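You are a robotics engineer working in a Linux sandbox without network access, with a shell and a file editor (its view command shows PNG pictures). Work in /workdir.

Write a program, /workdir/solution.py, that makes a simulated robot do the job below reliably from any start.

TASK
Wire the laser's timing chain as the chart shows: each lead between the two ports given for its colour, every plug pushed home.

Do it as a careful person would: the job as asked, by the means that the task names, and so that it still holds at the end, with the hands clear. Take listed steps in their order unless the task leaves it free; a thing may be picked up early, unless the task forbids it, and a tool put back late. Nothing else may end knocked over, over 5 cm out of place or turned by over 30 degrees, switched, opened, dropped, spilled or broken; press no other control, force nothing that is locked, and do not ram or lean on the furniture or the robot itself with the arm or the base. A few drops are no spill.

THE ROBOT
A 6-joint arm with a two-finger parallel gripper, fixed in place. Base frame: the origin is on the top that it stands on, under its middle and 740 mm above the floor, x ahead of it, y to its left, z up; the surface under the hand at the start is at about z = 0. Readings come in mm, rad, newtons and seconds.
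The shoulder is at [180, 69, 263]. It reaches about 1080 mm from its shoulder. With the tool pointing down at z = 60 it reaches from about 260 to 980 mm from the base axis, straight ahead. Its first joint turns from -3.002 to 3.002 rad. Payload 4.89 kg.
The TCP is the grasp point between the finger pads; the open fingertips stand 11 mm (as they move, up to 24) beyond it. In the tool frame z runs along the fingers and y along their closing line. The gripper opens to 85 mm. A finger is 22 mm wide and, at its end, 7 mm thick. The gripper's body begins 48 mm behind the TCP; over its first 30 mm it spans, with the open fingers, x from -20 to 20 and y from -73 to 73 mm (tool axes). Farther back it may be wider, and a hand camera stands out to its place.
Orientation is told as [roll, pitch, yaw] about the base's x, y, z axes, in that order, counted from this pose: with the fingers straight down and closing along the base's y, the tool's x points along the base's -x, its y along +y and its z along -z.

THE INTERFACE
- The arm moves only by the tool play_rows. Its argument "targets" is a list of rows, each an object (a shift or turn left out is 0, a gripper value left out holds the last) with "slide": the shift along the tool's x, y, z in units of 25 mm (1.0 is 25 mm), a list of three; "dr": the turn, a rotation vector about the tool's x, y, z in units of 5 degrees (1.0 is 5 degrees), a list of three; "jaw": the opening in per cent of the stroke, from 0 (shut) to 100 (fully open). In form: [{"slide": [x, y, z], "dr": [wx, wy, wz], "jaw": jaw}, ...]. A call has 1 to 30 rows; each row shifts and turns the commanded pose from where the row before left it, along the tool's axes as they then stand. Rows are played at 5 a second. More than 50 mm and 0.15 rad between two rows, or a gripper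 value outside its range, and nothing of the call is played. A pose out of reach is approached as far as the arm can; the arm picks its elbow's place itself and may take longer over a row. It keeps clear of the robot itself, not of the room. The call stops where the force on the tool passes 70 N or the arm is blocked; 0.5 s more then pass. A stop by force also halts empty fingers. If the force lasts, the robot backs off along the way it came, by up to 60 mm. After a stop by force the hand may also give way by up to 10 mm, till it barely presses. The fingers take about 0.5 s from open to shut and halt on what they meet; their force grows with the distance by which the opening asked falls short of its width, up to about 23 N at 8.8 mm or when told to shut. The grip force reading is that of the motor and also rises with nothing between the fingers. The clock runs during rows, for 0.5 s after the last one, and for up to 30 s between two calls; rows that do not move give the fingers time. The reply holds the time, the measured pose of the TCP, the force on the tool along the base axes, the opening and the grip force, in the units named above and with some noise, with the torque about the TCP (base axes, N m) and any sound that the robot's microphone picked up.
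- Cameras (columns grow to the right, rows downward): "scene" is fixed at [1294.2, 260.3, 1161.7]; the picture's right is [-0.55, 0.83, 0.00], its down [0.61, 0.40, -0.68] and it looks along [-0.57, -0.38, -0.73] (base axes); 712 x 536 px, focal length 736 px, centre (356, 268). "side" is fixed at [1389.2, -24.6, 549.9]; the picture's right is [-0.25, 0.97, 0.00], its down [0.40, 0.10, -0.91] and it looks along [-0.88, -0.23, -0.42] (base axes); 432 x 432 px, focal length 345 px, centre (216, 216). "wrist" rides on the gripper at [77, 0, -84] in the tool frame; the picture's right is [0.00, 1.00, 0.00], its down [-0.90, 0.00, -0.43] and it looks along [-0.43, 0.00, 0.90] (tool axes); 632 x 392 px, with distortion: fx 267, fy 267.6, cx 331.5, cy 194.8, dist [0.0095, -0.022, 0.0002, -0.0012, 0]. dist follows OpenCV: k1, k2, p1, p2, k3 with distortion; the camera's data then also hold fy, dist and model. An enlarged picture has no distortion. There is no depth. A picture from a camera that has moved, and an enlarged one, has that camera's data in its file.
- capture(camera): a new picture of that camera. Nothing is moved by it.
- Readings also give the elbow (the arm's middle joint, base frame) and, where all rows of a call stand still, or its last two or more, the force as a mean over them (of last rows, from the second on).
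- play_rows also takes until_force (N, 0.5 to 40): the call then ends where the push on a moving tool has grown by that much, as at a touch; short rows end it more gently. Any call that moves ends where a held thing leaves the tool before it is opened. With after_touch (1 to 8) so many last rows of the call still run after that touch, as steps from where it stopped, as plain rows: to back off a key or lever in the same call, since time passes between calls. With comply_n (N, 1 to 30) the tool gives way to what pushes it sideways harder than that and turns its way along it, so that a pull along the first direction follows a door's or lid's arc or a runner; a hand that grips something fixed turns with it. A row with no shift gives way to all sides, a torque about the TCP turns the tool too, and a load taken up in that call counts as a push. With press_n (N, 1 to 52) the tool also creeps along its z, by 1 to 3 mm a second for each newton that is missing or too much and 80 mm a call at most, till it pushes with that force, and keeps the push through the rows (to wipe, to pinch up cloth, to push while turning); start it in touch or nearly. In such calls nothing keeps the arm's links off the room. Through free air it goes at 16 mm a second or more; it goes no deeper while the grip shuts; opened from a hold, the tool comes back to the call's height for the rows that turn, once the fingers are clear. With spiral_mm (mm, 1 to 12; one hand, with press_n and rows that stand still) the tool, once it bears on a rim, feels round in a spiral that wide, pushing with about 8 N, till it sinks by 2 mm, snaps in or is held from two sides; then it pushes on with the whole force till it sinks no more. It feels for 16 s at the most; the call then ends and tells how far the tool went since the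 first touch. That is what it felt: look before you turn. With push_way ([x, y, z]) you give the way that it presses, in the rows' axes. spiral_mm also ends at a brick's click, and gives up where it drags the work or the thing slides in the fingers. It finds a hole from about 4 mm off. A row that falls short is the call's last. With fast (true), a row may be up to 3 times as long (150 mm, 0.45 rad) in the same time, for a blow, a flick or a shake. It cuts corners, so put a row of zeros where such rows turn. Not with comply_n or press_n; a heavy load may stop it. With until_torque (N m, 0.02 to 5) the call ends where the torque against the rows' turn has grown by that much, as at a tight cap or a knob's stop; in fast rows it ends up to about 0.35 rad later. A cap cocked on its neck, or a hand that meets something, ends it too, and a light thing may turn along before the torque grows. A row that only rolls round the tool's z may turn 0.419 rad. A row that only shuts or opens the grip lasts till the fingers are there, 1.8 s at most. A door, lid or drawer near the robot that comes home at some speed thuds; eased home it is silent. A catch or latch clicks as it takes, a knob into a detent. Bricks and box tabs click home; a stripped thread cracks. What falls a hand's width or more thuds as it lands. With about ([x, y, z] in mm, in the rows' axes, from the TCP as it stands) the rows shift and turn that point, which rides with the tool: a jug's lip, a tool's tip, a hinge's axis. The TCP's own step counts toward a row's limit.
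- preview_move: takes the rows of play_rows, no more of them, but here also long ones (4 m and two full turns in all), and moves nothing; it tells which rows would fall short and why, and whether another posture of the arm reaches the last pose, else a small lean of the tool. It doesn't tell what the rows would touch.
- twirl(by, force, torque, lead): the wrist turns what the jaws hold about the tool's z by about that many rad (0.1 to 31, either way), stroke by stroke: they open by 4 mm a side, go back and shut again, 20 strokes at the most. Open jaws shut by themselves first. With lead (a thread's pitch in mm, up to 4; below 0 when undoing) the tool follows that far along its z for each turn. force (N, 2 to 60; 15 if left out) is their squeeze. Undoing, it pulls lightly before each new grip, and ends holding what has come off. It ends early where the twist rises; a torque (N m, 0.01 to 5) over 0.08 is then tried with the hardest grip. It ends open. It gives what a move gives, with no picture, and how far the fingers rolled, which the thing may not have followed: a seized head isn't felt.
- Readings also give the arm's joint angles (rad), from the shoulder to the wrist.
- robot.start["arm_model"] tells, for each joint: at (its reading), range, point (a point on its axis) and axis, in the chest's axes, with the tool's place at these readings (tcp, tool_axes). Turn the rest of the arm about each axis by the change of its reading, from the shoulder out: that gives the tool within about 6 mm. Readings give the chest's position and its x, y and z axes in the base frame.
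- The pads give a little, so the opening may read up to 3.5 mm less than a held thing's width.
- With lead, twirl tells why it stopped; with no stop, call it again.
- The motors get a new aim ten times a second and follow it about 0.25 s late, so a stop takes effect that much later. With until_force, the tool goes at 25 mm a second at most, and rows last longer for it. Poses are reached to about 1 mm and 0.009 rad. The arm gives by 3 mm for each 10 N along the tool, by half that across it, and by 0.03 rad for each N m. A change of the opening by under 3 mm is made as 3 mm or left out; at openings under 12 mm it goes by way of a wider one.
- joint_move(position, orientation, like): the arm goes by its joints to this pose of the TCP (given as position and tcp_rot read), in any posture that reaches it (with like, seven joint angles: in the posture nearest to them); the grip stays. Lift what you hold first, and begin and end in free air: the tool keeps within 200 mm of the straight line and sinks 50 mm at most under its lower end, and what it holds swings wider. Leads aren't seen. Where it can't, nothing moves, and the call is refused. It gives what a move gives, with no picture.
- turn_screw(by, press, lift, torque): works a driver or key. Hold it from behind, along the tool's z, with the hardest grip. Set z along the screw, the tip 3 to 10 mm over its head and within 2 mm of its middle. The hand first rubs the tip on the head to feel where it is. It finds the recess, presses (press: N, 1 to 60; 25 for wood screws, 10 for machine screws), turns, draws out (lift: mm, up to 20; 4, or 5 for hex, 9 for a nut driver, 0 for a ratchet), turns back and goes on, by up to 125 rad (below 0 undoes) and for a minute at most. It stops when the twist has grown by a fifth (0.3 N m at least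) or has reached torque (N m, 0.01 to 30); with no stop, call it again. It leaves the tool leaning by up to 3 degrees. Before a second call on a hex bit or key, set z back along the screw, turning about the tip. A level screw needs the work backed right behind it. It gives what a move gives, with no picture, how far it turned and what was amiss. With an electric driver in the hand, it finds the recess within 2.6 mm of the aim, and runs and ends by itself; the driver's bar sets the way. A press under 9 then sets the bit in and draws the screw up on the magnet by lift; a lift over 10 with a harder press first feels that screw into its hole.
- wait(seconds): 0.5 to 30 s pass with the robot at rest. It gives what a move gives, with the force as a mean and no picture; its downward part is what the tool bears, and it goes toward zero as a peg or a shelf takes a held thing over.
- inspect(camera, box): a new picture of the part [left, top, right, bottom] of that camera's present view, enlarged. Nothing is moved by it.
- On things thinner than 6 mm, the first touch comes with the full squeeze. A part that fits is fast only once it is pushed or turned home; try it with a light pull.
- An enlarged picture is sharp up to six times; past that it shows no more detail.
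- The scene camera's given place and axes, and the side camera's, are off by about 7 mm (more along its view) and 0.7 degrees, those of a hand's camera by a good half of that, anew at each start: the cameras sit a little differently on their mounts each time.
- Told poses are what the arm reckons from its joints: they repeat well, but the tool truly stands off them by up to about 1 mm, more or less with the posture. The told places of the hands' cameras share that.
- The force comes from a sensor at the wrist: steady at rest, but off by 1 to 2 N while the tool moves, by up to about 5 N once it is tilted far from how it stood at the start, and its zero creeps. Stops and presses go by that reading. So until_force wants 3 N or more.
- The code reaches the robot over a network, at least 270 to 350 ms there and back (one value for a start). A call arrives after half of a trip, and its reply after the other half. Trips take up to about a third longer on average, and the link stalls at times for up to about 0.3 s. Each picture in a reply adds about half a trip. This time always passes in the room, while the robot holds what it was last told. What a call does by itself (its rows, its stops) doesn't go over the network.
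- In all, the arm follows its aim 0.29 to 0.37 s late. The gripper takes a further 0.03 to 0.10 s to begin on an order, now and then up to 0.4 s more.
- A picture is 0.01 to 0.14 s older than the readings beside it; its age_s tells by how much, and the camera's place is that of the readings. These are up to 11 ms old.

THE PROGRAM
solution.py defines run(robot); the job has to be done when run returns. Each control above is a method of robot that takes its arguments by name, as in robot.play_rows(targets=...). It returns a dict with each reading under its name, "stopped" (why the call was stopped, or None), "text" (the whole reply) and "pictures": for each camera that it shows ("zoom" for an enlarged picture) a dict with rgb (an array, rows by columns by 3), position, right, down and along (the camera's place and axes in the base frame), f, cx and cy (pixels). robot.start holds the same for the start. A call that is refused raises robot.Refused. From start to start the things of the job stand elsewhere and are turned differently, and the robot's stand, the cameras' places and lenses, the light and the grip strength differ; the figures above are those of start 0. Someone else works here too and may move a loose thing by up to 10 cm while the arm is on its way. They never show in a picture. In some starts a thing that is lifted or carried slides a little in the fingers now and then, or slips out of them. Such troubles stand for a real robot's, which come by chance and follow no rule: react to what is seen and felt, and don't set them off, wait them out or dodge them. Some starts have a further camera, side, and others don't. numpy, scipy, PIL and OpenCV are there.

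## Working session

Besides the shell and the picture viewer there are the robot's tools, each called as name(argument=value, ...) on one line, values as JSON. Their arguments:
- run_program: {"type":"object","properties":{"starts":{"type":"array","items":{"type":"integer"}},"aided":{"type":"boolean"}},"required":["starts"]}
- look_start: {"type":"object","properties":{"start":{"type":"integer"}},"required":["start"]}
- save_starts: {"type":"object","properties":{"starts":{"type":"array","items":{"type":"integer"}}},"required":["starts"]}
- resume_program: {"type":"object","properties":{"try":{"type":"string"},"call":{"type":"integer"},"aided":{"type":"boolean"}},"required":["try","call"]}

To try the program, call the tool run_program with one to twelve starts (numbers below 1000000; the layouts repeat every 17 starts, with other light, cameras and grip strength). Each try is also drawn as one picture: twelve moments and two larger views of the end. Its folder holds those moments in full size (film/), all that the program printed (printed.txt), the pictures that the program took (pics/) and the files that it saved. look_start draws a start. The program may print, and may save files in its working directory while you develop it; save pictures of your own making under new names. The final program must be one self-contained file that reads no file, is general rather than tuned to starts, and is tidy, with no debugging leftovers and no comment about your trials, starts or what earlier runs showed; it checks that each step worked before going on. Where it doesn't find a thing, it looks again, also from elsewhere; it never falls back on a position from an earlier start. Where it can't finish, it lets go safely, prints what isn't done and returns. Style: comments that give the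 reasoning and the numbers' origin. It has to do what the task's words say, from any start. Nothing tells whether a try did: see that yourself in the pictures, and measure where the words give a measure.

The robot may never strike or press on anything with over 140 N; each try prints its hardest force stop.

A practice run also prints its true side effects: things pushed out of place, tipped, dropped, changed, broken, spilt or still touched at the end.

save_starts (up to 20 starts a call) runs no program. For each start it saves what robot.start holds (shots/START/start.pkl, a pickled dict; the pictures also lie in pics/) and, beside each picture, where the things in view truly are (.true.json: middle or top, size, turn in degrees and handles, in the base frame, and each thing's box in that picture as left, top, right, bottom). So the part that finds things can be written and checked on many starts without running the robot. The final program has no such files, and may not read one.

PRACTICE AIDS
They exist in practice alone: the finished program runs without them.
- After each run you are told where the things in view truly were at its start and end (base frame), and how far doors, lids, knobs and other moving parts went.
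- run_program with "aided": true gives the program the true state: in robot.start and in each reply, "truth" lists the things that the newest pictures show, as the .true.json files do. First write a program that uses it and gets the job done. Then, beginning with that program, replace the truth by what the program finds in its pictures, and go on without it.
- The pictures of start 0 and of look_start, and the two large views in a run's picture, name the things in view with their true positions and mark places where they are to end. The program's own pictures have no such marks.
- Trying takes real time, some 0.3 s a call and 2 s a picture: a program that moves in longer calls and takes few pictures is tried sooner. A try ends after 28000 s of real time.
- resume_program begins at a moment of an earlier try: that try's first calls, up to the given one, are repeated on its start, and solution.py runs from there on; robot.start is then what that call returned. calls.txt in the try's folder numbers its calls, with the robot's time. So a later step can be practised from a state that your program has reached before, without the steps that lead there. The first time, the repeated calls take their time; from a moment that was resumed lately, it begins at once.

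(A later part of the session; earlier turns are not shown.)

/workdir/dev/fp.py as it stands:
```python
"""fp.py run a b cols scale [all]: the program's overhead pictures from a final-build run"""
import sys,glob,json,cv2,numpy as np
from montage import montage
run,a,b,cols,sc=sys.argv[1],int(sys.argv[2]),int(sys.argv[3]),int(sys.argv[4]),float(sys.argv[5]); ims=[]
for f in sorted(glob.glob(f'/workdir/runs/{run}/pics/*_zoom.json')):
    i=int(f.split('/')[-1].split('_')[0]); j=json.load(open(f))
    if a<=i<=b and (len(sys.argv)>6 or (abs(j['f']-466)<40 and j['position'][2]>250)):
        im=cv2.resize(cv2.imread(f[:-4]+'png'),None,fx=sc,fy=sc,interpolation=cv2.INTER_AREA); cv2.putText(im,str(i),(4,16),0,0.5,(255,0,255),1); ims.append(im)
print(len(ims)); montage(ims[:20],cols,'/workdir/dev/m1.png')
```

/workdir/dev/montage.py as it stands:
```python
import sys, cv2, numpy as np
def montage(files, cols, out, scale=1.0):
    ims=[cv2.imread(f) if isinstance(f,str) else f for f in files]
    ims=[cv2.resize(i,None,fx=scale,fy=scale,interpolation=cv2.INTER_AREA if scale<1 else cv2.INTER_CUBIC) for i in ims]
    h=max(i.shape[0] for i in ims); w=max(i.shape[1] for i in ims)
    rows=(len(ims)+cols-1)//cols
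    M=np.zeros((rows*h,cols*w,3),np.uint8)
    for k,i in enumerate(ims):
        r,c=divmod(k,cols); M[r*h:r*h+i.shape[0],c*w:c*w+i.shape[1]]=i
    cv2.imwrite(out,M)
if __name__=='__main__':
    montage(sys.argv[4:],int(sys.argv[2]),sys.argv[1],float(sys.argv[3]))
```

View /workdir/dev/m1.png

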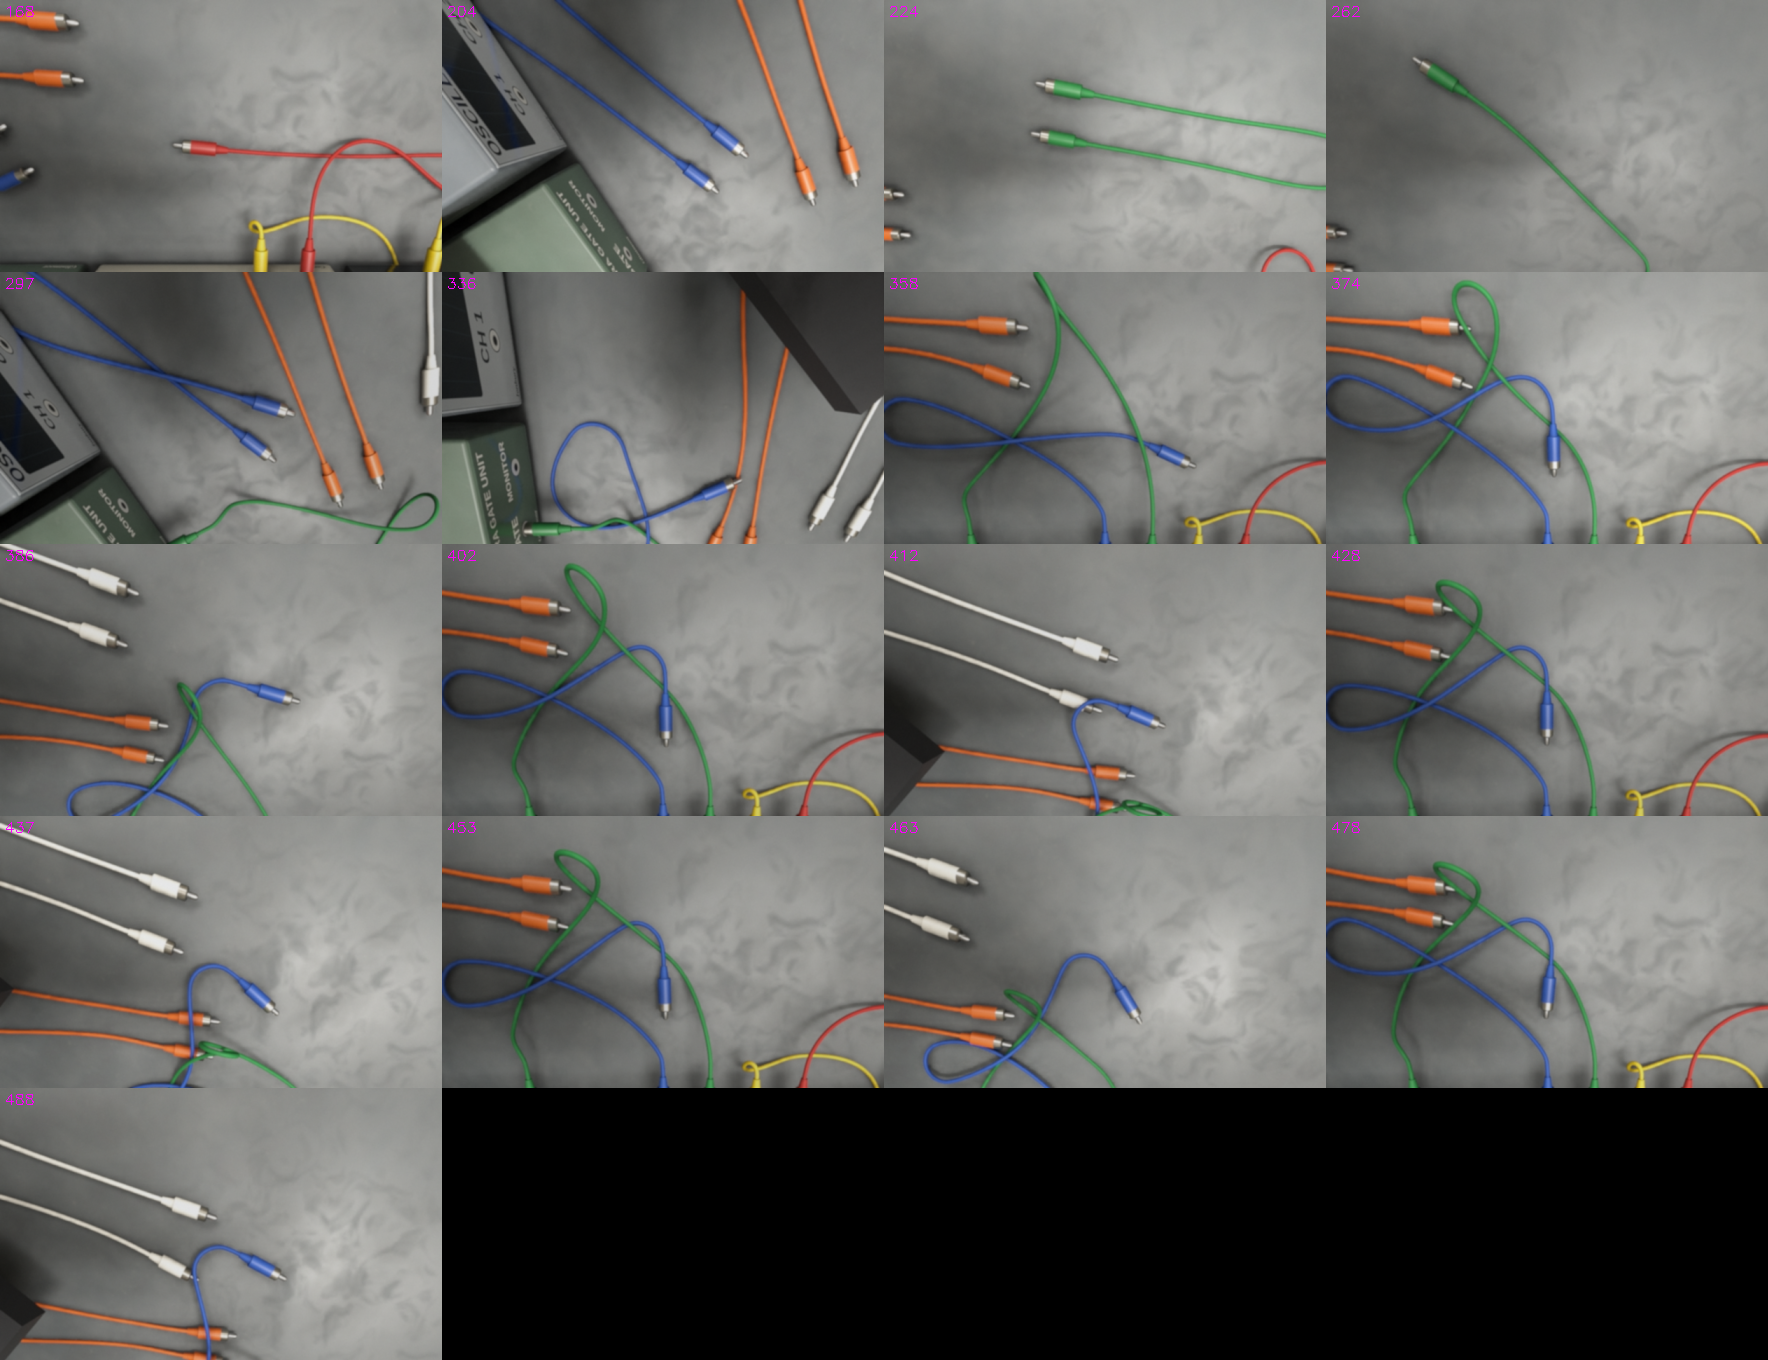

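```bash
cd /workdir/runs; grep -h -A2 "push False" 02[3-9]_*/notes.txt 030_*/notes.txt | grep -v "^--" | cut -c1-230 | head -70; rm -rf 031_start100[0-69]/pics
```

```text
[135]   push False 2.6/0 1.4/0 -0.1/-0 -2.9/0 -3.6/2 -4.3/4 -5.3/7 -6.6/11 -6.6/14 -7.1/16 -7.6/18 -8.2/22 -14.1/17 [-1. 17. -1.]
[138]   held [-0.8  0.  -2.8] 5.2 0.55 12.7 35.6
[154]   push False 8.2/0 6.8/0 5.2/0 2.9/0 1.2/0 -0.2/1 -1.9/2 -3.3/4 -4.1/6 -4.3/11 -4.7/16 -5.0/19 -5.9/23 -6.4/24 -6.5/28 [ 3. 28.  3.]
[157]   held [ 0.2  0.  -1. ] 2.5 0.54 12.7 36.2
[169]   push False 4.0/0 2.5/-0 0.6/1 -0.6/2 -1.9/3 -2.1/7 -2.6/10 -3.1/14 -3.6/18 -3.9/23 -4.1/28 [ 0. 28.  3.]
[172]   held [ 5.1  0.  -2.4] -1.1 0.58 12.7 35.6
[183]   push False -0.3/0 -1.8/0 -3.4/2 -4.2/4 -5.2/6 -6.0/10 -6.2/13 -6.9/17 -7.4/21 -7.6/25 [ 1. 25.  2.]
[186]   held [ 0.9  0.  -0.6] 0.7 0.56 12.7 35.9
[198]   push False 1.8/0 0.5/0 -0.6/2 -1.7/4 -2.8/6 -3.0/9 -3.7/13 -3.9/17 -4.7/21 -4.9/24 -5.4/29 [-1. 29.  2.]
[201]   held [ 4.4  0.1 -2.3] -0.0 0.56 12.7 35.6
[212]   push False -0.3/0 -1.6/0 -2.9/1 -4.6/4 -5.5/6 -6.0/11 -6.1/14 -6.6/19 -6.9/23 -7.1/24 [ 1. 24.  4.]
[215]   held [ 1.1 -0.1 -0.6] 0.0 0.57 12.7 35.5
[215] !! blue lead to TRIG: the plug doesn't go into the port
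[314]   push False 2.1/0 0.7/0 -0.8/0 -3.0/-0 -4.1/-1 -5.4/1 -7.0/3 -7.6/5 -8.5/8 -8.9/13 -9.1/17 -9.5/21 -9.8/24 [ 0. 24.  2.]
[317]   held [ 0.6  0.  -2.8] 2.7 0.59 12.7 35.5
[331]   push False 4.8/0 3.3/0 1.9/0 -0.4/0 -1.7/0 -3.4/2 -4.3/4 -5.3/7 -5.8/11 -6.1/15 -6.1/18 -6.8/22 -7.5/26 [ 1. 26.  2.]
[334]   held [ 0.9  0.1 -1.3] 2.1 0.58 12.7 35.4
[347]   push False 4.9/0 3.5/-1 1.4/-0 -0.0/-0 -0.9/3 -2.4/5 -3.0/7 -3.7/11 -4.1/15 -4.8/19 -4.9/23 -5.4/28 [ 1. 28.  1.]
[350]   held [ 4.7 -0.1 -3. ] -0.1 0.57 12.7 35.9
[363]   push True -0.2/0 -1.6/0 -3.1/0 -4.3/3 -5.3/5 -5.7/8 -6.7/11 -7.2/15 -7.5/18 -8.3/23 -12.5/18 -12.5/19 [-1. 19.  1.]
[151]   push False 2.6/0 0.3/0 -0.6/0 -2.9/0 -3.7/0 -6.3/0 -6.9/2 -7.9/4 -8.9/6 -10.6/8 -11.2/12 -11.7/15 -12.0/18 -15.5/12 [-3. 12.  0.]
[154]   held [ 0.7  0.  -0.4] 0.0 0.6 12.8 28.1
[169]   push True 2.7/0 1.2/-0 -0.6/-0 -2.0/-0 -3.9/0 -4.7/3 -5.5/4 -7.2/7 -8.0/9 -8.6/13 -11.6/10 -12.9/9 -12.9/14 -13.0/19 [-3. 19.  3.]
[271]   push False 3.0/0 1.0/0 -0.3/0 -1.6/0 -2.5/3 -2.7/7 -3.2/9 -4.5/11 -7.1/8 -9.2/6 -10.6/6 -12.6/7 -13.4/7 -15.1/10 [-1. 10. -3.]
[274]   held [ -1.    0.2 -13.6] 12.9 0.35 12.8 39.0
[274] !! yellow lead to Q-SWITCH: the plug has slid out of line in the fingers
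[524]   push False -5.6/0 -5.7/5 -6.0/9 -7.5/9 -8.9/10 -9.0/13 -9.1/17 -9.1/24 -9.2/28 -9.2/32 [-5. 32.  6.]
[528]   sits A [-0.2  0.   0.8] [1.   1.   1.   0.92 0.62 1.   1.  ]
[530]   sits B [ 0.3 -1.3  0.4] [0.45 1.   1.   0.75 0.77 0.86 1.  ]
[263]   push False -4.3/0 -4.3/4 -4.2/9 -4.3/13 -8.3/10 -8.7/12 -8.7/16 -8.8/20 -8.8/27 -8.8/30 [-5. 30.  7.]
[267]   sits B [0.2 0.2 1.2] [0.91 1.   1.   0.58 0.69 0.86 1.  ]
[269] == yellow Q-SWITCH [ 27. 122.] -33 0.97 {'red', 'orange'}
[353]   push False 2.8/0 2.1/0 0.3/0 -0.6/5 -0.5/9 -0.5/12 [ 0. 12.  5.]
[356]   held [-0.   0.   0.9] -1.7 0.56 12.7 43.7
[368]   push True 3.0/0 1.9/-0 0.2/2 -1.0/4 -1.6/7 -2.9/8 -3.8/12 -4.6/15 -8.3/9 -8.6/11 -8.6/16 [-2. 16.  4.]
[540]   push False 3.0/0 1.1/-0 0.3/0 -1.1/3 -2.4/5 -3.6/7 -4.1/10 -5.1/12 -7.9/9 -9.2/9 -9.3/12 -10.3/16 -11.8/16 -12.6/17 -13.8/20 [-1. 20. -3.]
[543]   held [ 0.1 -0.1 -1.1] 2.4 0.5 12.9 26.9
[556]   push True 3.2/0 1.3/0 0.1/0 -2.3/0 -3.4/2 -4.5/4 -5.5/7 -6.4/8 -7.4/12 -10.2/11 -11.7/10 -11.8/15 [-1. 15.  3.]
```

```bash
cd /workdir/dev; python3 fp.py 031_start1008 100 620 5 0.55
```

```text
38
```

View /workdir/dev/m1.png

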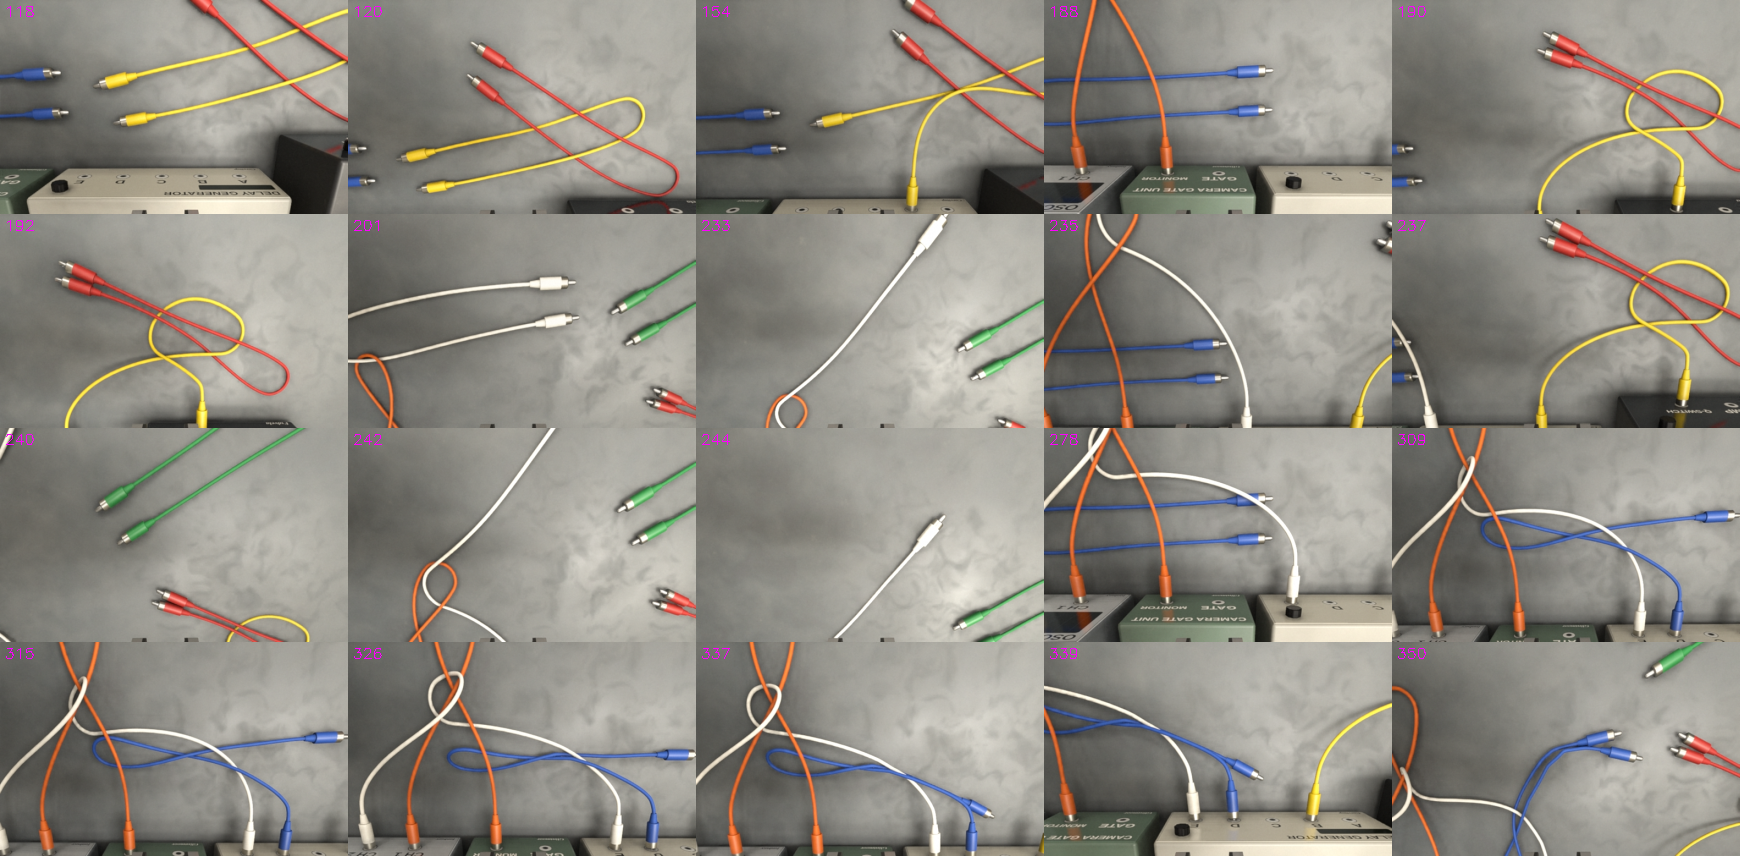

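```bash
cd /workdir; ls; ls dev dev/parts; wc -l solution.py dev/parts/*; cmp solution.py dev/old/final_v32.py && echo same; df -h /workdir | tail -1
```

```text
__pycache__
dev
pics
runs
shots
solution.py
start0
dev:
base.py
body.py
body2.py
body3.py
body4.py
bodyx.npy
build.sh
cam.py
closeups.py
downs.py
ed.py
empty.py
exp_close.py
exp_l7.py
exp_lift.py
exp_one.py
exp_s2.py
exp_scan.py
exp_survey.py
exp_tol.py
exp_tol2.py
exp_touch.py
fp.py
harness.py
info.py
kept.py
logs.py
m1.png
m2.png
m3.png
montage.py
n.sh
old
parts
pic.py
prev.pkl
prevdata.py
replay.py
scan7.py
show.py
sol.py
state016.pkl
strip.py
t1.py
t10.py
t11.py
t12.py
t13.py
t14.py
t15.py
t16.py
t17.py
t18.pkl
t18.py
t19.py
t2.py
t20.py
t21.py
t22.py
t23.py
t24.py
t25.py
t3.py
t4.py
t5.py
t6.py
t7.py
t8.py
t9.py

dev/parts:
10_head.py
20_view.py
30_ports.py
40_arm.py
50_plugs.py
60_survey.py
70_job.py
  1807 solution.py
   107 dev/parts/10_head.py
    76 dev/parts/20_view.py
   216 dev/parts/30_ports.py
   366 dev/parts/40_arm.py
   298 dev/parts/50_plugs.py
    71 dev/parts/60_survey.py
   686 dev/parts/70_job.py
  3627 total
same
/dev/vda        252G  3.1G   79G   4% /
```

```bash
cd /workdir; cat dev/parts/70_job.py
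```

```text
# ------------------------------------------------------------------------------------------------ the job

CORNER = np.array([FINGER_HALF_WIDTH, 0.0, FINGER_END])  # the fingers' lowest edge while the hand leans back
DEEP = PLUG_RADIUS - 1.0                        # that edge goes so far below a plug's axis: to 1 mm over the bench,
SHALLOW = PLUG_RADIUS - 2 * CABLE_RADIUS - 0.1  # or just over the cables that lie on it
LEAD_LENGTH = 550.0
LEG = 280.0  # a lead at rest is a hairpin, with its bend so far behind the tips
SNAG = 6.0   # a seated plug comes out at 8.5 N, so no lead is pulled harder than this
HOME = 2.2   # a plug that has snapped in is seen within this of its place; one that hasn't stands out by 4.5 mm or more
SNUG = 1.0   # and within this when it is seen squarely from above, unless a pull has made it slide
MOST_TRIES = 12  # failures allowed for each lead
COLOURS = {port: colour for colour, ports in CHART.items() for port in ports}
# Places (u, n) before the row to look down on when a plug is missing, the likeliest first, and how steeply.
LOOKOUTS = [(-130, 130, 85), (70, 130, 85), (70, 300, 85), (-130, 300, 85), (-130, 450, 85), (120, 450, 85), (270, 150, 85),
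            (-330, 130, 85), (-300, 380, 85), (300, 320, 85), (-60, 40, 60), (200, 50, 60), (-280, 50, 60),
            (-200, 180, 62), (20, 200, 62)]


class Mishap(Exception):
    """A step didn't work, but may when it is tried afresh."""


@dataclass(frozen=True)
class Hold:
    """A way to hold a plug: the hand leans back by `tilt`; its lowest edge is `back` behind the tip, `sink` under it."""
    tilt: float
    back: float
    sink: float

    @property
    def cost(self):
        """How far it is from the firmest hold, which has 17 mm of the barrel between the pads."""
        return abs(self.tilt - 20) / 7 + abs(self.back - 38) / 5 + 2 * (self.sink < DEEP)

    def plug(self, colour):
        """The plug so held, in the tool frame."""
        axis = np.array([-math.cos(deg(self.tilt)), 0.0, math.sin(deg(self.tilt))])
        return Plug(colour, CORNER + self.sink * np.cross([0, -1, 0], axis) + self.back * axis, axis)


HOLDS = sorted([Hold(tilt, back, DEEP) for tilt in (20, 16, 14, 12, 8) for back in (38, 44, 50)]
               + [Hold(tilt, back, DEEP) for tilt, back in ((27, 32), (27, 38), (13, 52), (12, 53))]
               + [Hold(tilt, back, SHALLOW) for tilt in (12, 8) for back in (39, 44)], key=lambda hold: hold.cost)
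# Ways to take a plug: (cost, hold, yaw, roll). The shutting fingers turn a plug by a few degrees, which helps at the last
# joint's end. In a shallow hold the hand can also lean away from a panel, till the lower finger meets the bench.
GRASPS = sorted(((hold.cost + abs(yaw) / 6 + abs(roll) / 10, hold, yaw, roll) for hold in HOLDS for yaw in (0, 7, -7, 14, -14)
                 for roll in ((0,) if hold.sink == DEEP else (0, 9, -9, 17, -17))), key=lambda grasp: grasp[0])
# Ways in to a port: (cost, the gap before it at which the way ends, where (u, n, z) it comes from). Where the robot's own
# foot leaves little room, the hand rolls aside and comes in along the panel.
ENTRIES = ((0, 16, (0, 50, 25)), (1, 8, (0, 8, 55)), (1.5, 8, (90, 15, 25)), (3, 3, (90, 10, 15)), (3, 3, (70, 3, 35)))
ROLLS = (0, -10, 10, -20, 20, -25, -30, -35, -40, -50, -55, -60, -65)


def posing(held, tip, heading, pitch=0.0, roll=0.0):
    """The hand's pose that puts a held plug's tip there, pointing that way."""
    return Pose(tip, heading, math.asin(held.axis[2]) + pitch, roll).putting(held.tip, tip)


def swung(pose, centre, angle):
    """The pose turned about the vertical through this centre."""
    return replace(pose, place=centre + Rotation.from_rotvec(angle * UP).apply(pose.place - centre),
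                   heading=pose.heading + angle)


def opening_for(radius, skew):
    """The opening that clears something round by 3 mm a side when the fingers stand so many degrees askew to it."""
    return max(2 * radius / math.cos(deg(skew)) + 2 * FINGER_HALF_WIDTH * math.tan(deg(abs(skew))) + 6, 15.0)


class Job:
    def __init__(self, arm, bench):
        self.arm, self.bench = arm, bench
        self.cast = None  # the grey bench's chroma in the hand camera's pictures
        self.loose = []   # the plugs on the bench, as last seen
        self.views = []   # the pictures from above, the newest first
        self.recent = []  # those taken since a lead was last touched
        self.spots = []   # and the places that they were meant to show
        self.docking = {}  # what `docking_cost` has worked out
        self.waits = {}   # port: the ports that its plug would shut off
        self.failures = dict.fromkeys(CHART, 0)
        self.awkward = []  # the plugs that couldn't be taken as they lay
        self.missed = []   # the poses in which the fingers didn't get what they came for
        self.proud = set()  # the ports whose plugs were last seen standing out

    # ---- finding plugs

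    def look_down(self, spot, elevation=85):
        """Look at the bench round this spot from above, and bring the list of loose plugs up to date."""
        arm = self.arm
        self.spots.append(spot)
        sides = sorted(itertools.product((0, 30, -30, 60, -60, 90, -90), (0, 5, -8, -16, -25), (320, 370)),
                       key=lambda side: abs(side[0]) / 30 + abs(side[1]) / 4 + side[2] / 50)
        if not arm.travel(arm.viewpoint(spot * [1, 1, 0], self.bench.row.inward - deg(aside), deg(elevation + steeper),
                                        distance, deg(16)) for aside, steeper, distance in sides):
            return
        # This part of the picture is free of the fingers.
        view = View(arm.robot.inspect(camera="wrist", box=[150, 0, 512, 225])["pictures"]["zoom"], arm.camera_error)
        if self.cast is None:
            tints = chroma(view.rgb)
            self.cast = np.median(tints.real) + 1j * np.median(tints.imag)
        view.leads = mark_leads(view, self.cast, {COLOURS[port] for port in self.bench.filled})
        self.views.insert(0, view)
        self.recent.append(view)
        keep("down", self, view)
        found = [plug for plug in find_plugs(view, self.bench, self.cast) if plug.score > 0.7 and not self.is_seated(plug)]
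        for plug in found:
            plug.cable = trace_cable(plug, self.cast)
            plug.under = lying_across(plug, [plug.at(COLLAR_END + 2), plug.at(BOOT_END)] + [place for place, _ in plug.cable])
        # An older finding stands unless this picture shows that the plug has moved since.
        older = [plug for plug in self.loose if all(math.dist(plug.middle, other.middle) > 11 for other in found)
                 and (plug.view in self.recent or not view.shows(view.project(plug.at([-5, 70])), 10).all())]
        plugs = sorted(found + older, key=lambda plug: (plug.view not in self.recent, -plug.score))
        self.loose = [plug for colour, ports in CHART.items()
                      for plug in [plug for plug in plugs if plug.colour == colour][:len(set(ports) - self.bench.filled)]]

    def is_seated(self, plug):
        """Whether this finding is one of the plugs in the ports, mistaken for one that lies on the bench."""
        place = plug.view.at_height(plug.view.project(plug.middle), PORT_HEIGHT)
        return any(math.dist(place, self.seated(port).middle) < 15
                   and (COLOURS[port] == plug.colour or plug.colour == "white") for port in self.bench.filled)

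    def lost_end(self, colour):
        """A stand-in for a plug that isn't found, where its cable is seen farthest from the lead's ports; or None."""
        ports = np.mean([self.bench.port(port) for port in set(CHART[colour]) & self.bench.filled or CHART[colour]], 0)
        ends = []
        for view in self.recent:
            places = view.at_height(np.argwhere(view.leads[colour] > view.leads["thick"])[::5, ::-1], PLUG_RADIUS)
            before = (self.bench.row.to_local(places)[:, 1] > 10) & (self.bench.distance(places) > 10)
            ends += [(place, view) for place in places[before] if math.dist(place, ports) < LEAD_LENGTH - BOOT_END]
        tried = []
        for place, view in sorted(ends, key=lambda end: -math.dist(end[0], ports)):
            if len(tried) < 40 and all(math.dist(place, other) > 15 for other in tried):
                tried.append(place)
                plugs = [Plug(colour, place + BOOT_END * level(heading), level(heading), view=view)
                         for heading in np.radians(np.arange(0, 360, 30))]
                for plug in plugs:
                    plug.cable = trace_cable(plug, self.cast)
                plug = max(plugs, key=lambda plug: len(plug.cable))
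                if len(plug.cable) >= 8:  # no speck or glint is 80 mm long
                    return plug
        return None

    def seated(self, port, out=0.0):
        """The plug in this port, so far from home."""
        normal = self.bench.panel(port).axes[1]
        return Plug(COLOURS[port], self.bench.port(port) + normal * (out - PIN_END), -normal)

    def view_of(self, points):
        """The newest picture from above that shows all these points, or None."""
        return next((view for view in self.views if view.shows(view.project(points)).all()), None)

    def clutter(self, place):
        """The share of the bench round this place that leads cover."""
        points = place + grid(*[np.arange(-36, 37, 3)] * 2, [0])
        view = self.view_of(points)
        return sample(view.leads["any"], view.project(points)).mean() if view else 0.02

    def crowding(self, pose, opening, place, direction, radius):
        """How much of the room under and between the fingers is taken by other things than this round one, 0 to 1."""
        reach = opening / 2 + FINGER_THICKNESS
        # The pads' ends, and their backs as far as these can't just shoulder a plug aside.
        points = pose.to_base(np.concatenate([grid(np.arange(-11, 14, 2), np.linspace(1 - reach, reach - 1, 27), [FINGER_END]),
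                                              grid(np.arange(-7, 8, 2), [-reach - 3, -reach - 1, reach + 1, reach + 3], [17])]))
        view = self.view_of(points)
        if view is None:
            return 0.01
        # (mask, the height at which to look, how high such a thing gets): a wired lead may hang in the air.
        layers = [("any", radius, 2 * CABLE_RADIUS - 0.7), ("thick", radius, 2 * PLUG_RADIUS - 1.5)]
        layers += [("wired", height, height + 5) for height in (10, 25, PORT_HEIGHT)]
        taken = []
        for mask, height, top in layers:
            pixels = view.project(points * [1, 1, 0] + height * UP)
            beside = np.abs((view.at_height(pixels, radius) - place) @ np.cross(UP, direction)) > radius + 2
            taken.append(sample(view.leads[mask], pixels) * beside * (points[:, 2] < top))
        return np.any(taken, 0).mean()

    # ---- planning

    def at_port(self, port, held, roll, gap, offset=(0.0, 0.0, 0.0)):
        """The pose with the held plug's tip so far before the port, and shifted by (u, n, z)."""
        panel = self.bench.panel(port)
        return posing(held, self.bench.port(port) + np.add(offset, [0, gap, 0]) @ panel.axes, panel.inward, roll=roll)

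    def docks(self, port, held, slack=0.0):
        """Ways to bring a held plug home, the roomy ones first: (cost, entry, just before the port, home)."""
        arm = self.arm
        for (tight, leeway), roll in itertools.product(((0, 6), (3, -slack)), ROLLS):
            home = self.at_port(port, held, deg(roll), -PIN_END)
            for cost, gap, offset in ENTRIES if arm.is_clear([home], 2.5 - slack / 3, leeway) else ():
                before, entry = (self.at_port(port, held, deg(roll), gap, shift) for shift in ((0, 0, 0), offset))
                if arm.is_clear(steps_along(entry, [entry, before], 25.0, 1.0), 4 - slack / 3, leeway):
                    yield tight + abs(roll) / 10 + cost, entry, before, home

    def docking_cost(self, port, hold):
        key = port, hold, frozenset(other for other in self.bench.filled if self.are_neighbours(port, other))
        if key not in self.docking:
            self.docking[key] = next(self.docks(port, hold.plug(COLOURS[port])), [math.inf])[0]
        return self.docking[key]

    def are_neighbours(self, port, other):
        return math.dist(self.bench.port(port), self.bench.port(other)) < 190

    def way_in(self, port, held, via, slack):
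        """A way by these poses that ends with the held plug just before the port, from where it can go home; or None."""
        for _, entry, before, home in itertools.islice(self.docks(port, held, slack), 8):
            way = self.arm.way_to(entry, via, then=[before, home])
            if way:
                return way + [before]
        return None

    def plan_order(self):
        """Find the ports that the hand can get at, and those that it needs their neighbours' room for."""
        def cost(port, filled):
            self.bench.filled = filled
            return next((hold.cost + cost for hold in HOLDS if (cost := self.docking_cost(port, hold)) < math.inf), 99)

        alone = {port: cost(port, set()) for port in COLOURS}
        self.waits = {port: set() for port in COLOURS if alone[port] < 99}
        losses = {(port, other): cost(port, {other}) - alone[port]
                  for port, other in itertools.permutations(self.waits, 2) if self.are_neighbours(port, other)}
        self.bench.filled = set()
        for (port, other), loss in losses.items():
            if loss > max(losses[other, port], 1.5):
                self.waits[other].add(port)
        note("costs", {port: round(cost, 1) for port, cost in alone.items() if cost}, {port: waits for port, waits in self.waits.items() if waits})

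    def wanted(self, port):
        return port in self.waits and port not in self.bench.filled and self.failures[COLOURS[port]] < MOST_TRIES

    def open_ports(self, colour):
        """The ports to fill now. A lead isn't begun while its other end would have to lie about and get buried."""
        ports = list(filter(self.wanted, CHART[colour]))
        return [] if any(self.wanted(other) and other not in ports for port in ports for other in self.waits[port]) else ports

    def grasps(self, plug, port):
        """Ways to take this plug where it lies and bring it to this port, the best first: (cost, hold, pose, opening)."""
        tip = plug.tip + UP * max(PLUG_RADIUS - plug.middle[2], 0)
        for cost, hold, yaw, roll in GRASPS:
            pose = posing(hold.plug(plug.colour), tip, plug.heading, plug.pitch, deg(roll))
            pose, opening = swung(pose, plug.at(hold.back - 9), deg(yaw)), opening_for(PLUG_RADIUS, yaw)
            covered = plug.view and lying_across(plug, plug.at(np.array([max(hold.back - 24, COLLAR_END + 2), hold.back + 2])))
            if not covered and self.crowding(pose, opening, tip, plug.axis, PLUG_RADIUS) < 0.018 \
                    and self.docking_cost(port, hold) < math.inf and self.can_come_down(pose, opening):
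< truncated lines 245-410 >
...back + 2 * UP, heading=turn - angle), bend, angle)
                start, lifted, above = arm.unwound([pose, drawn.moved(45 * UP), goal.moved(55 * UP)])
                if abs(above.heading - start.heading - turn) > 1 or not self.can_come_down(goal, opening):
                    continue
                way = arm.route(lifted, above)
                way = way and [drawn, lifted] + way + [goal]
                if way and arm.way_to(pose.moved(UP * 40), then=[pose] + way):
                    note("  laying", self.bench.row.to_local(pose.place).round(), "to", self.bench.row.to_local(goal.place).round(), round(math.degrees(angle)), share, "skew", skew, "r", radius, plug.under)
                    self.take(pose, opening, radius + 0.4 - pose.to_base(CORNER)[2], (radius / 2, 2 * radius + 2.5))
                    done = arm.feel_along(way, SNAG)
                    moved = plug.in_tool(pose.moved(0, heading=-deg(skew))).in_base(arm.now)
                    self.loose = [moved if other is plug else other for other in self.loose]
                    if not done:
                        raise Mishap("the lead is caught")
                    return self.let_go()
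        self.awkward += [plug] * 4  # so that any other plug is tried before this one is again
        raise Mishap("neither the plug nor its cable can be reached")

    def let_go(self):
        """Open the fingers and draw them off."""
        arm = self.arm
        opening = max(OPEN, arm.width + 6 * (arm.reading["gripper_force"] > 5))
        arm.grip(opening)
        arm.held = None
        now, along = arm.now, self.bench.row.axes[0]
        back, off = -level(now.heading), now.moved(-22 * now.axes[:, 2])
        ways = [[off, off.moved(shift)] for shift in (40 * UP + 10 * back, 40 * UP, 15 * UP + 60 * along)]
        ways += [[now.moved(60 * UP)], [off], [now.moved(-12 * now.axes[:, 2])]]
        clearance, leeway = min(arm.clearance([now], opening)[0] - 1, 3), min(arm.leeway([now])[0] - 4, 0)
        for way in ways:
            if arm.is_clear(steps_along(now, way, 15.0, 1.0), clearance, leeway, opening) and arm.reaches(way):
                arm.move(way, step=15)
                return

    def put_down(self):
        """Lower whatever the fingers hold onto the bench, away from the panels, and let go."""
        arm, axes = self.arm, self.bench.row.axes
        now = arm.now
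        if arm.width > 1 and arm.reading["gripper_force"] > 5 and now.to_base(CORNER)[2] > 15:
            out = max(130 - self.bench.row.to_local(now.place)[1], 0)
            for u, n in ((0, out), (100, out), (200, out), (0, 0)):
                over = replace(now, roll=0.0).moved([u, n, 0] @ axes)
                down = over.moved(UP * (5 - over.to_base(CORNER)[2]))
                way = arm.is_clear([over, down], 4) and arm.way_to(over, then=[down])
                if way:
                    arm.feel_along(way + [down], SNAG)
                    break
        self.let_go()

    # ---- plugging in

    def carry(self, port, lift):
        """Bring the held plug to just before its port."""
        arm = self.arm
        way = self.way_in(port, arm.held, [arm.now.moved(lift)], slack=5)
        if not way:
            raise Mishap("the port can't be reached with the plug held so")
        if not arm.feel_along(way, SNAG):
            raise Mishap("the lead is caught" if arm.width > 11 else "the plug slipped out of the fingers")

    def see_held(self):
        """Bring the held plug's place in the hand up to date; returns the picture."""
        arm = self.arm
        if arm.width < 11:
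            raise Mishap("the plug slipped out of the fingers")
        view = arm.look(around(arm.now.to_base([-16, 0, 27]), 26))
        keep("before", self, view)
        seen = fit_held(arm.held, view, self.cast)
        note("  held", ((seen.tip - arm.held.tip) @ np.array([arm.held.axis, [0, 1, 0], np.cross([0, -1, 0], arm.held.axis)]).T).round(1),
             round(math.degrees(math.asin(seen.axis[2]) - math.asin(arm.held.axis[2])), 1), round(seen.score, 2), arm.width, arm.reading["gripper_force"])
        if seen.score < 0.36:
            raise Mishap("the plug has slid out of line in the fingers")
        arm.held = seen
        return view

    def port_offset(self, view, port):
        """How far (u, n, z) this picture shows the port from its surveyed place, going by its neighbours too."""
        bench, panel, offsets = self.bench, self.bench.panel(port), []
        for other in INSTRUMENTS[bench.owner[port]][3].keys() - bench.filled:
            place = bench.port(other)
            pixel = bench.see_port(view, other, 4) if view.shows(view.project(place), 25) else None
            if pixel is not None:
                ray = view.ray(pixel)
                offsets.append((view.place - ray * panel.to_local(view.place)[1] / (ray @ panel.axes[1]) - place) @ panel.axes.T)
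        note("  ports", np.round(offsets, 1).tolist())
        return np.median(offsets + [np.zeros(3)] * (len(offsets) % 2 == 0), axis=0)

    def push(self, port, entered=False):
        """Push the held plug on, step by step. Returns whether it went home, and the tip's n at the first touch.

        In its port a plug gives by 3 mm while the force grows to 11 N, snaps in at 15 N, and is home 7.6 mm after the
        first touch. Beside the port it doesn't give.
        """
        arm, panel = self.arm, self.bench.panel(port)
        arm.rest()
        zero, step = arm.force, 1.7
        depths, forces = [panel.to_local(arm.now.to_base(arm.held.tip))[1]], [0.0]
        home, touch = False, None
        while depths[-1] > (touch or 0) - 11 and forces[-1] < 28 and len(depths) < 28:
            # Two rows that stand still make the force a mean.
            arm.reading = arm.robot.play_rows(targets=[{"slide": (-panel.axes[1] @ arm.now.axes * step / 25).tolist()}, {}, {}])
            depths.append(panel.to_local(arm.now.to_base(arm.held.tip))[1])
            forces.append((arm.force - zero) @ panel.axes[1])
            if touch is None and forces[-1] > 3.5:
                touch = depths[-1] if forces[-1] - forces[-2] > 4 else np.interp(3.5, forces[-2:], depths[-2:])
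            if touch is not None:
                pushed = forces[-1] > 19 if entered else forces[-1] > 14 and touch - depths[-1] > 5.8
                home = pushed and depths[-2] - depths[-1] < 0.8
                if home or (forces[-1] > 12 and touch - depths[-1] < 1.2 and not entered):
                    break
        note("  push", home, " ".join(f"{d:.1f}/{f:.0f}" for d, f in zip(depths, forces)), ((arm.force - zero) @ panel.axes.T).round())
        # The arm gives by 0.3 mm for each newton: take that back.
        arm.move([arm.now.moved(panel.axes[1] * 0.27 * max(forces[-1], 0))])
        return home, touch

    def plug_in(self, port):
        """Carry the held plug to its port and push it home."""
        arm, panel = self.arm, self.bench.panel(port)
        self.carry(port, 55 * UP)
        planned = arm.held
        view = self.see_held()
        if math.dist(planned.tip, arm.held.tip) > 3.5 or planned.axis @ arm.held.axis < math.cos(deg(5)):
            self.carry(port, 3 * panel.axes[1])
            view = self.see_held()
        roll, offset = arm.now.roll, self.port_offset(view, port)
        # The port's mouth draws the pin in from 2 mm off.
        for aside, up in ((0, 0), (0, 0), (0, 2.2), (0, -2.2), (2.2, 0), (-2.2, 0)):
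            arm.move([self.at_port(port, arm.held, roll, 3, offset + [aside, 0, up])], until_force=SNAG)
            home, touch = self.push(port)
            if home:
                return
            arm.move([arm.now.moved(panel.axes[1] * max(4 - panel.to_local(arm.now.to_base(arm.held.tip))[1], 4))])
            view = self.see_held()
            if touch is not None:
                # The touch tells how far along the line of sight the plug is, which a picture tells least well.
                sight = unit(arm.held.tip - view.pose.to_tool(view.place)) * [1, 0, 1]
                arm.held = replace(arm.held, tip=arm.held.tip + sight * np.clip(touch / (sight @ arm.held.axis), -4, 4))
        raise Mishap("the plug doesn't go into the port")

    def stands_out(self, port):
        """How far from home the hand camera sees this port's plug: infinite if the port is empty, None if it is hidden."""
        home = self.seated(port)
        view = self.arm.look([around(home.at(5), 14), around(home.at(55), 14)])
        keep("seated", self, view, home)
        for guess in (0.0, 6.0):
            plug = fit_plug(self.seated(port, guess), [view], self.cast, np.array([4, 1, 0.4, deg(2), deg(1 + guess / 2)]))
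            note("  sits", port, ((plug.tip - home.tip) @ self.bench.panel(port).axes.T).round(1), plug.score)
            out = (home.tip - plug.tip) @ home.axis
            if plug.score[:4].mean() > 0.5 and plug.score[2] > 0.3 and out > -HOME:
                return out
        return None if self.bench.see_port(view, port, 4) is None else math.inf

    def check(self, port, limit, from_here=False):
        """How far the plug in this port stands out. Where that is over the limit or hidden, other sides are tried."""
        arm, middle, inward = self.arm, self.seated(port).middle, self.bench.panel(port).inward
        outs = [self.stands_out(port)] if from_here else []
        for aside, elevation in ((0, 62), (-35, 55), (-65, 50), (25, 60), (-85, 40)):
            seen = [out for out in outs if out is not None]
            if seen and (seen[-1] < limit or len(seen) > 1):
                break
            if arm.travel(itertools.islice(arm.viewpoints(middle, inward + deg(aside), deg(elevation), 200, deg(8)), 50), 10):
                outs.append(self.stands_out(port))
        # If no side shows the port, the last push, which was felt to go home, still stands.
        return min((out for out in outs if out is not None), default=0.0)

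    def push_again(self, port, out):
        """Take a plug that stands out of its port by so much where it is, and push it on."""
        arm = self.arm
        for hold in HOLDS:
            held = hold.plug(COLOURS[port])
            for *_, home in itertools.islice(self.docks(port, held), 1):
                pose = self.at_port(port, held, home.roll, out - PIN_END)
                off = pose.moved(-22 * pose.axes[:, 2])
                way = arm.is_clear([off], 2.5) and arm.way_to(off, then=[pose, home])
                if way and arm.move(way, jaw=OPEN + 3) and arm.move([pose], until_force=SNAG):
                    arm.grip(0)
                    arm.held = held
                    if arm.width > 11:
                        self.push(port, entered=True)
                    return self.let_go()

    def tend(self, port, limit, from_here=False):
        """Look at the plug in this port, and push it again if it stands out by over the limit; True if it didn't."""
        first = out = self.check(port, limit, from_here)
        for allowed in (limit, HOME):
            if allowed < out < math.inf:
                self.bench.filled.remove(port)
                self.push_again(port, out)
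                self.bench.filled.add(port)
                out = self.check(port, HOME, from_here=True)
        self.proud.discard(port)
        if out == math.inf:
            self.bench.filled.remove(port)
        elif out > HOME:
            self.proud.add(port)
        return first <= limit

    def connect(self, plug, port):
        if not self.pick(plug, port):
            self.failures[plug.colour] += 0.5
            return self.lay_out(plug, port)
        self.loose.remove(plug)
        self.plug_in(port)
        self.let_go()
        self.bench.filled.add(port)
        self.tend(port, HOME, from_here=True)
        if port not in self.bench.filled:
            raise Mishap("the plug doesn't stay in its port")

    def wire(self):
        """Fill the ports that can be filled."""
        row = self.bench.row
        lookouts = [(row.to_base([u, n, 0]), elevation) for u, n, elevation in LOOKOUTS]
        unsearched = list(lookouts)
        while any(map(self.open_ports, CHART)):
            choice = self.choose()
            # A begun lead's other plug is sought at once, before more leads lie on it.
            missing = [colour for colour in CHART if len(self.open_ports(colour)) in ((1,) if choice else (1, 2))
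                       and all(plug.colour != colour for plug in self.loose)]
            if missing and unsearched:
                self.look_down(*unsearched.pop(0))
                continue
            if stand_ins := list(filter(None, map(self.lost_end, missing))):
                self.loose += stand_ins
                self.awkward += stand_ins
                continue
            if not choice:
                return
            plug, port = choice
            stale = plug.view not in self.recent
            if stale or all(math.dist(plug.at(70.0), spot) > 100 for spot in self.spots):
                self.look_down(plug.at(70.0))
                self.loose = [other for other in self.loose if not (stale and other is plug)]
                continue
            note("==", plug.colour, port, row.to_local(plug.middle)[:2].round(), round(math.degrees(wrap(plug.heading - row.inward))), round(plug.score, 2), plug.under or "")
            unsearched = list(lookouts)
            try:
                self.connect(plug, port)
            except Mishap as mishap:
                print(f"{plug.colour} lead to {port}: {mishap}")
                self.failures[plug.colour] += 1
                self.recent, self.spots = [], []
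                self.put_down()
                unsearched.insert(0, (self.arm.now.place, 85))

    def run(self):
        self.arm.grip(OPEN)
        for u, n, elevation in LOOKOUTS[:4]:
            self.look_down(self.bench.row.to_base([u, n, 0]), elevation)
        self.plan_order()
        # Work on one lead may draw another's plug out, so all are looked at again until none has needed a hand.
        for limit in (SNUG, HOME, HOME, HOME):
            self.wire()
            if all([self.tend(port, limit) for port in self.bench.owner if port in self.bench.filled]):
                return

    def withdraw(self):
        """Take the hand up over the open bench."""
        row = self.bench.row
        self.arm.travel(Pose(row.to_base([u, n, 250]), row.inward) for u, n in ((0, 200), (100, 150), (100, 300)))


def run(robot):
    arm = Arm(robot)
    try:
        job = Job(arm, survey(arm))
    except Unfinished as reason:
        print(f"Not done: no lead is wired, as {reason}.")
        return
    try:
        job.run()
    except robot.Refused as refusal:
        print(f"The robot refused a step: {refusal}")
        job.put_down()
    job.withdraw()
    missing = [port for port in COLOURS if port not in job.bench.filled - job.proud]
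    print(f"Not done: no plug is home in {', '.join(missing)}." if missing else "All twelve plugs are home.")
```

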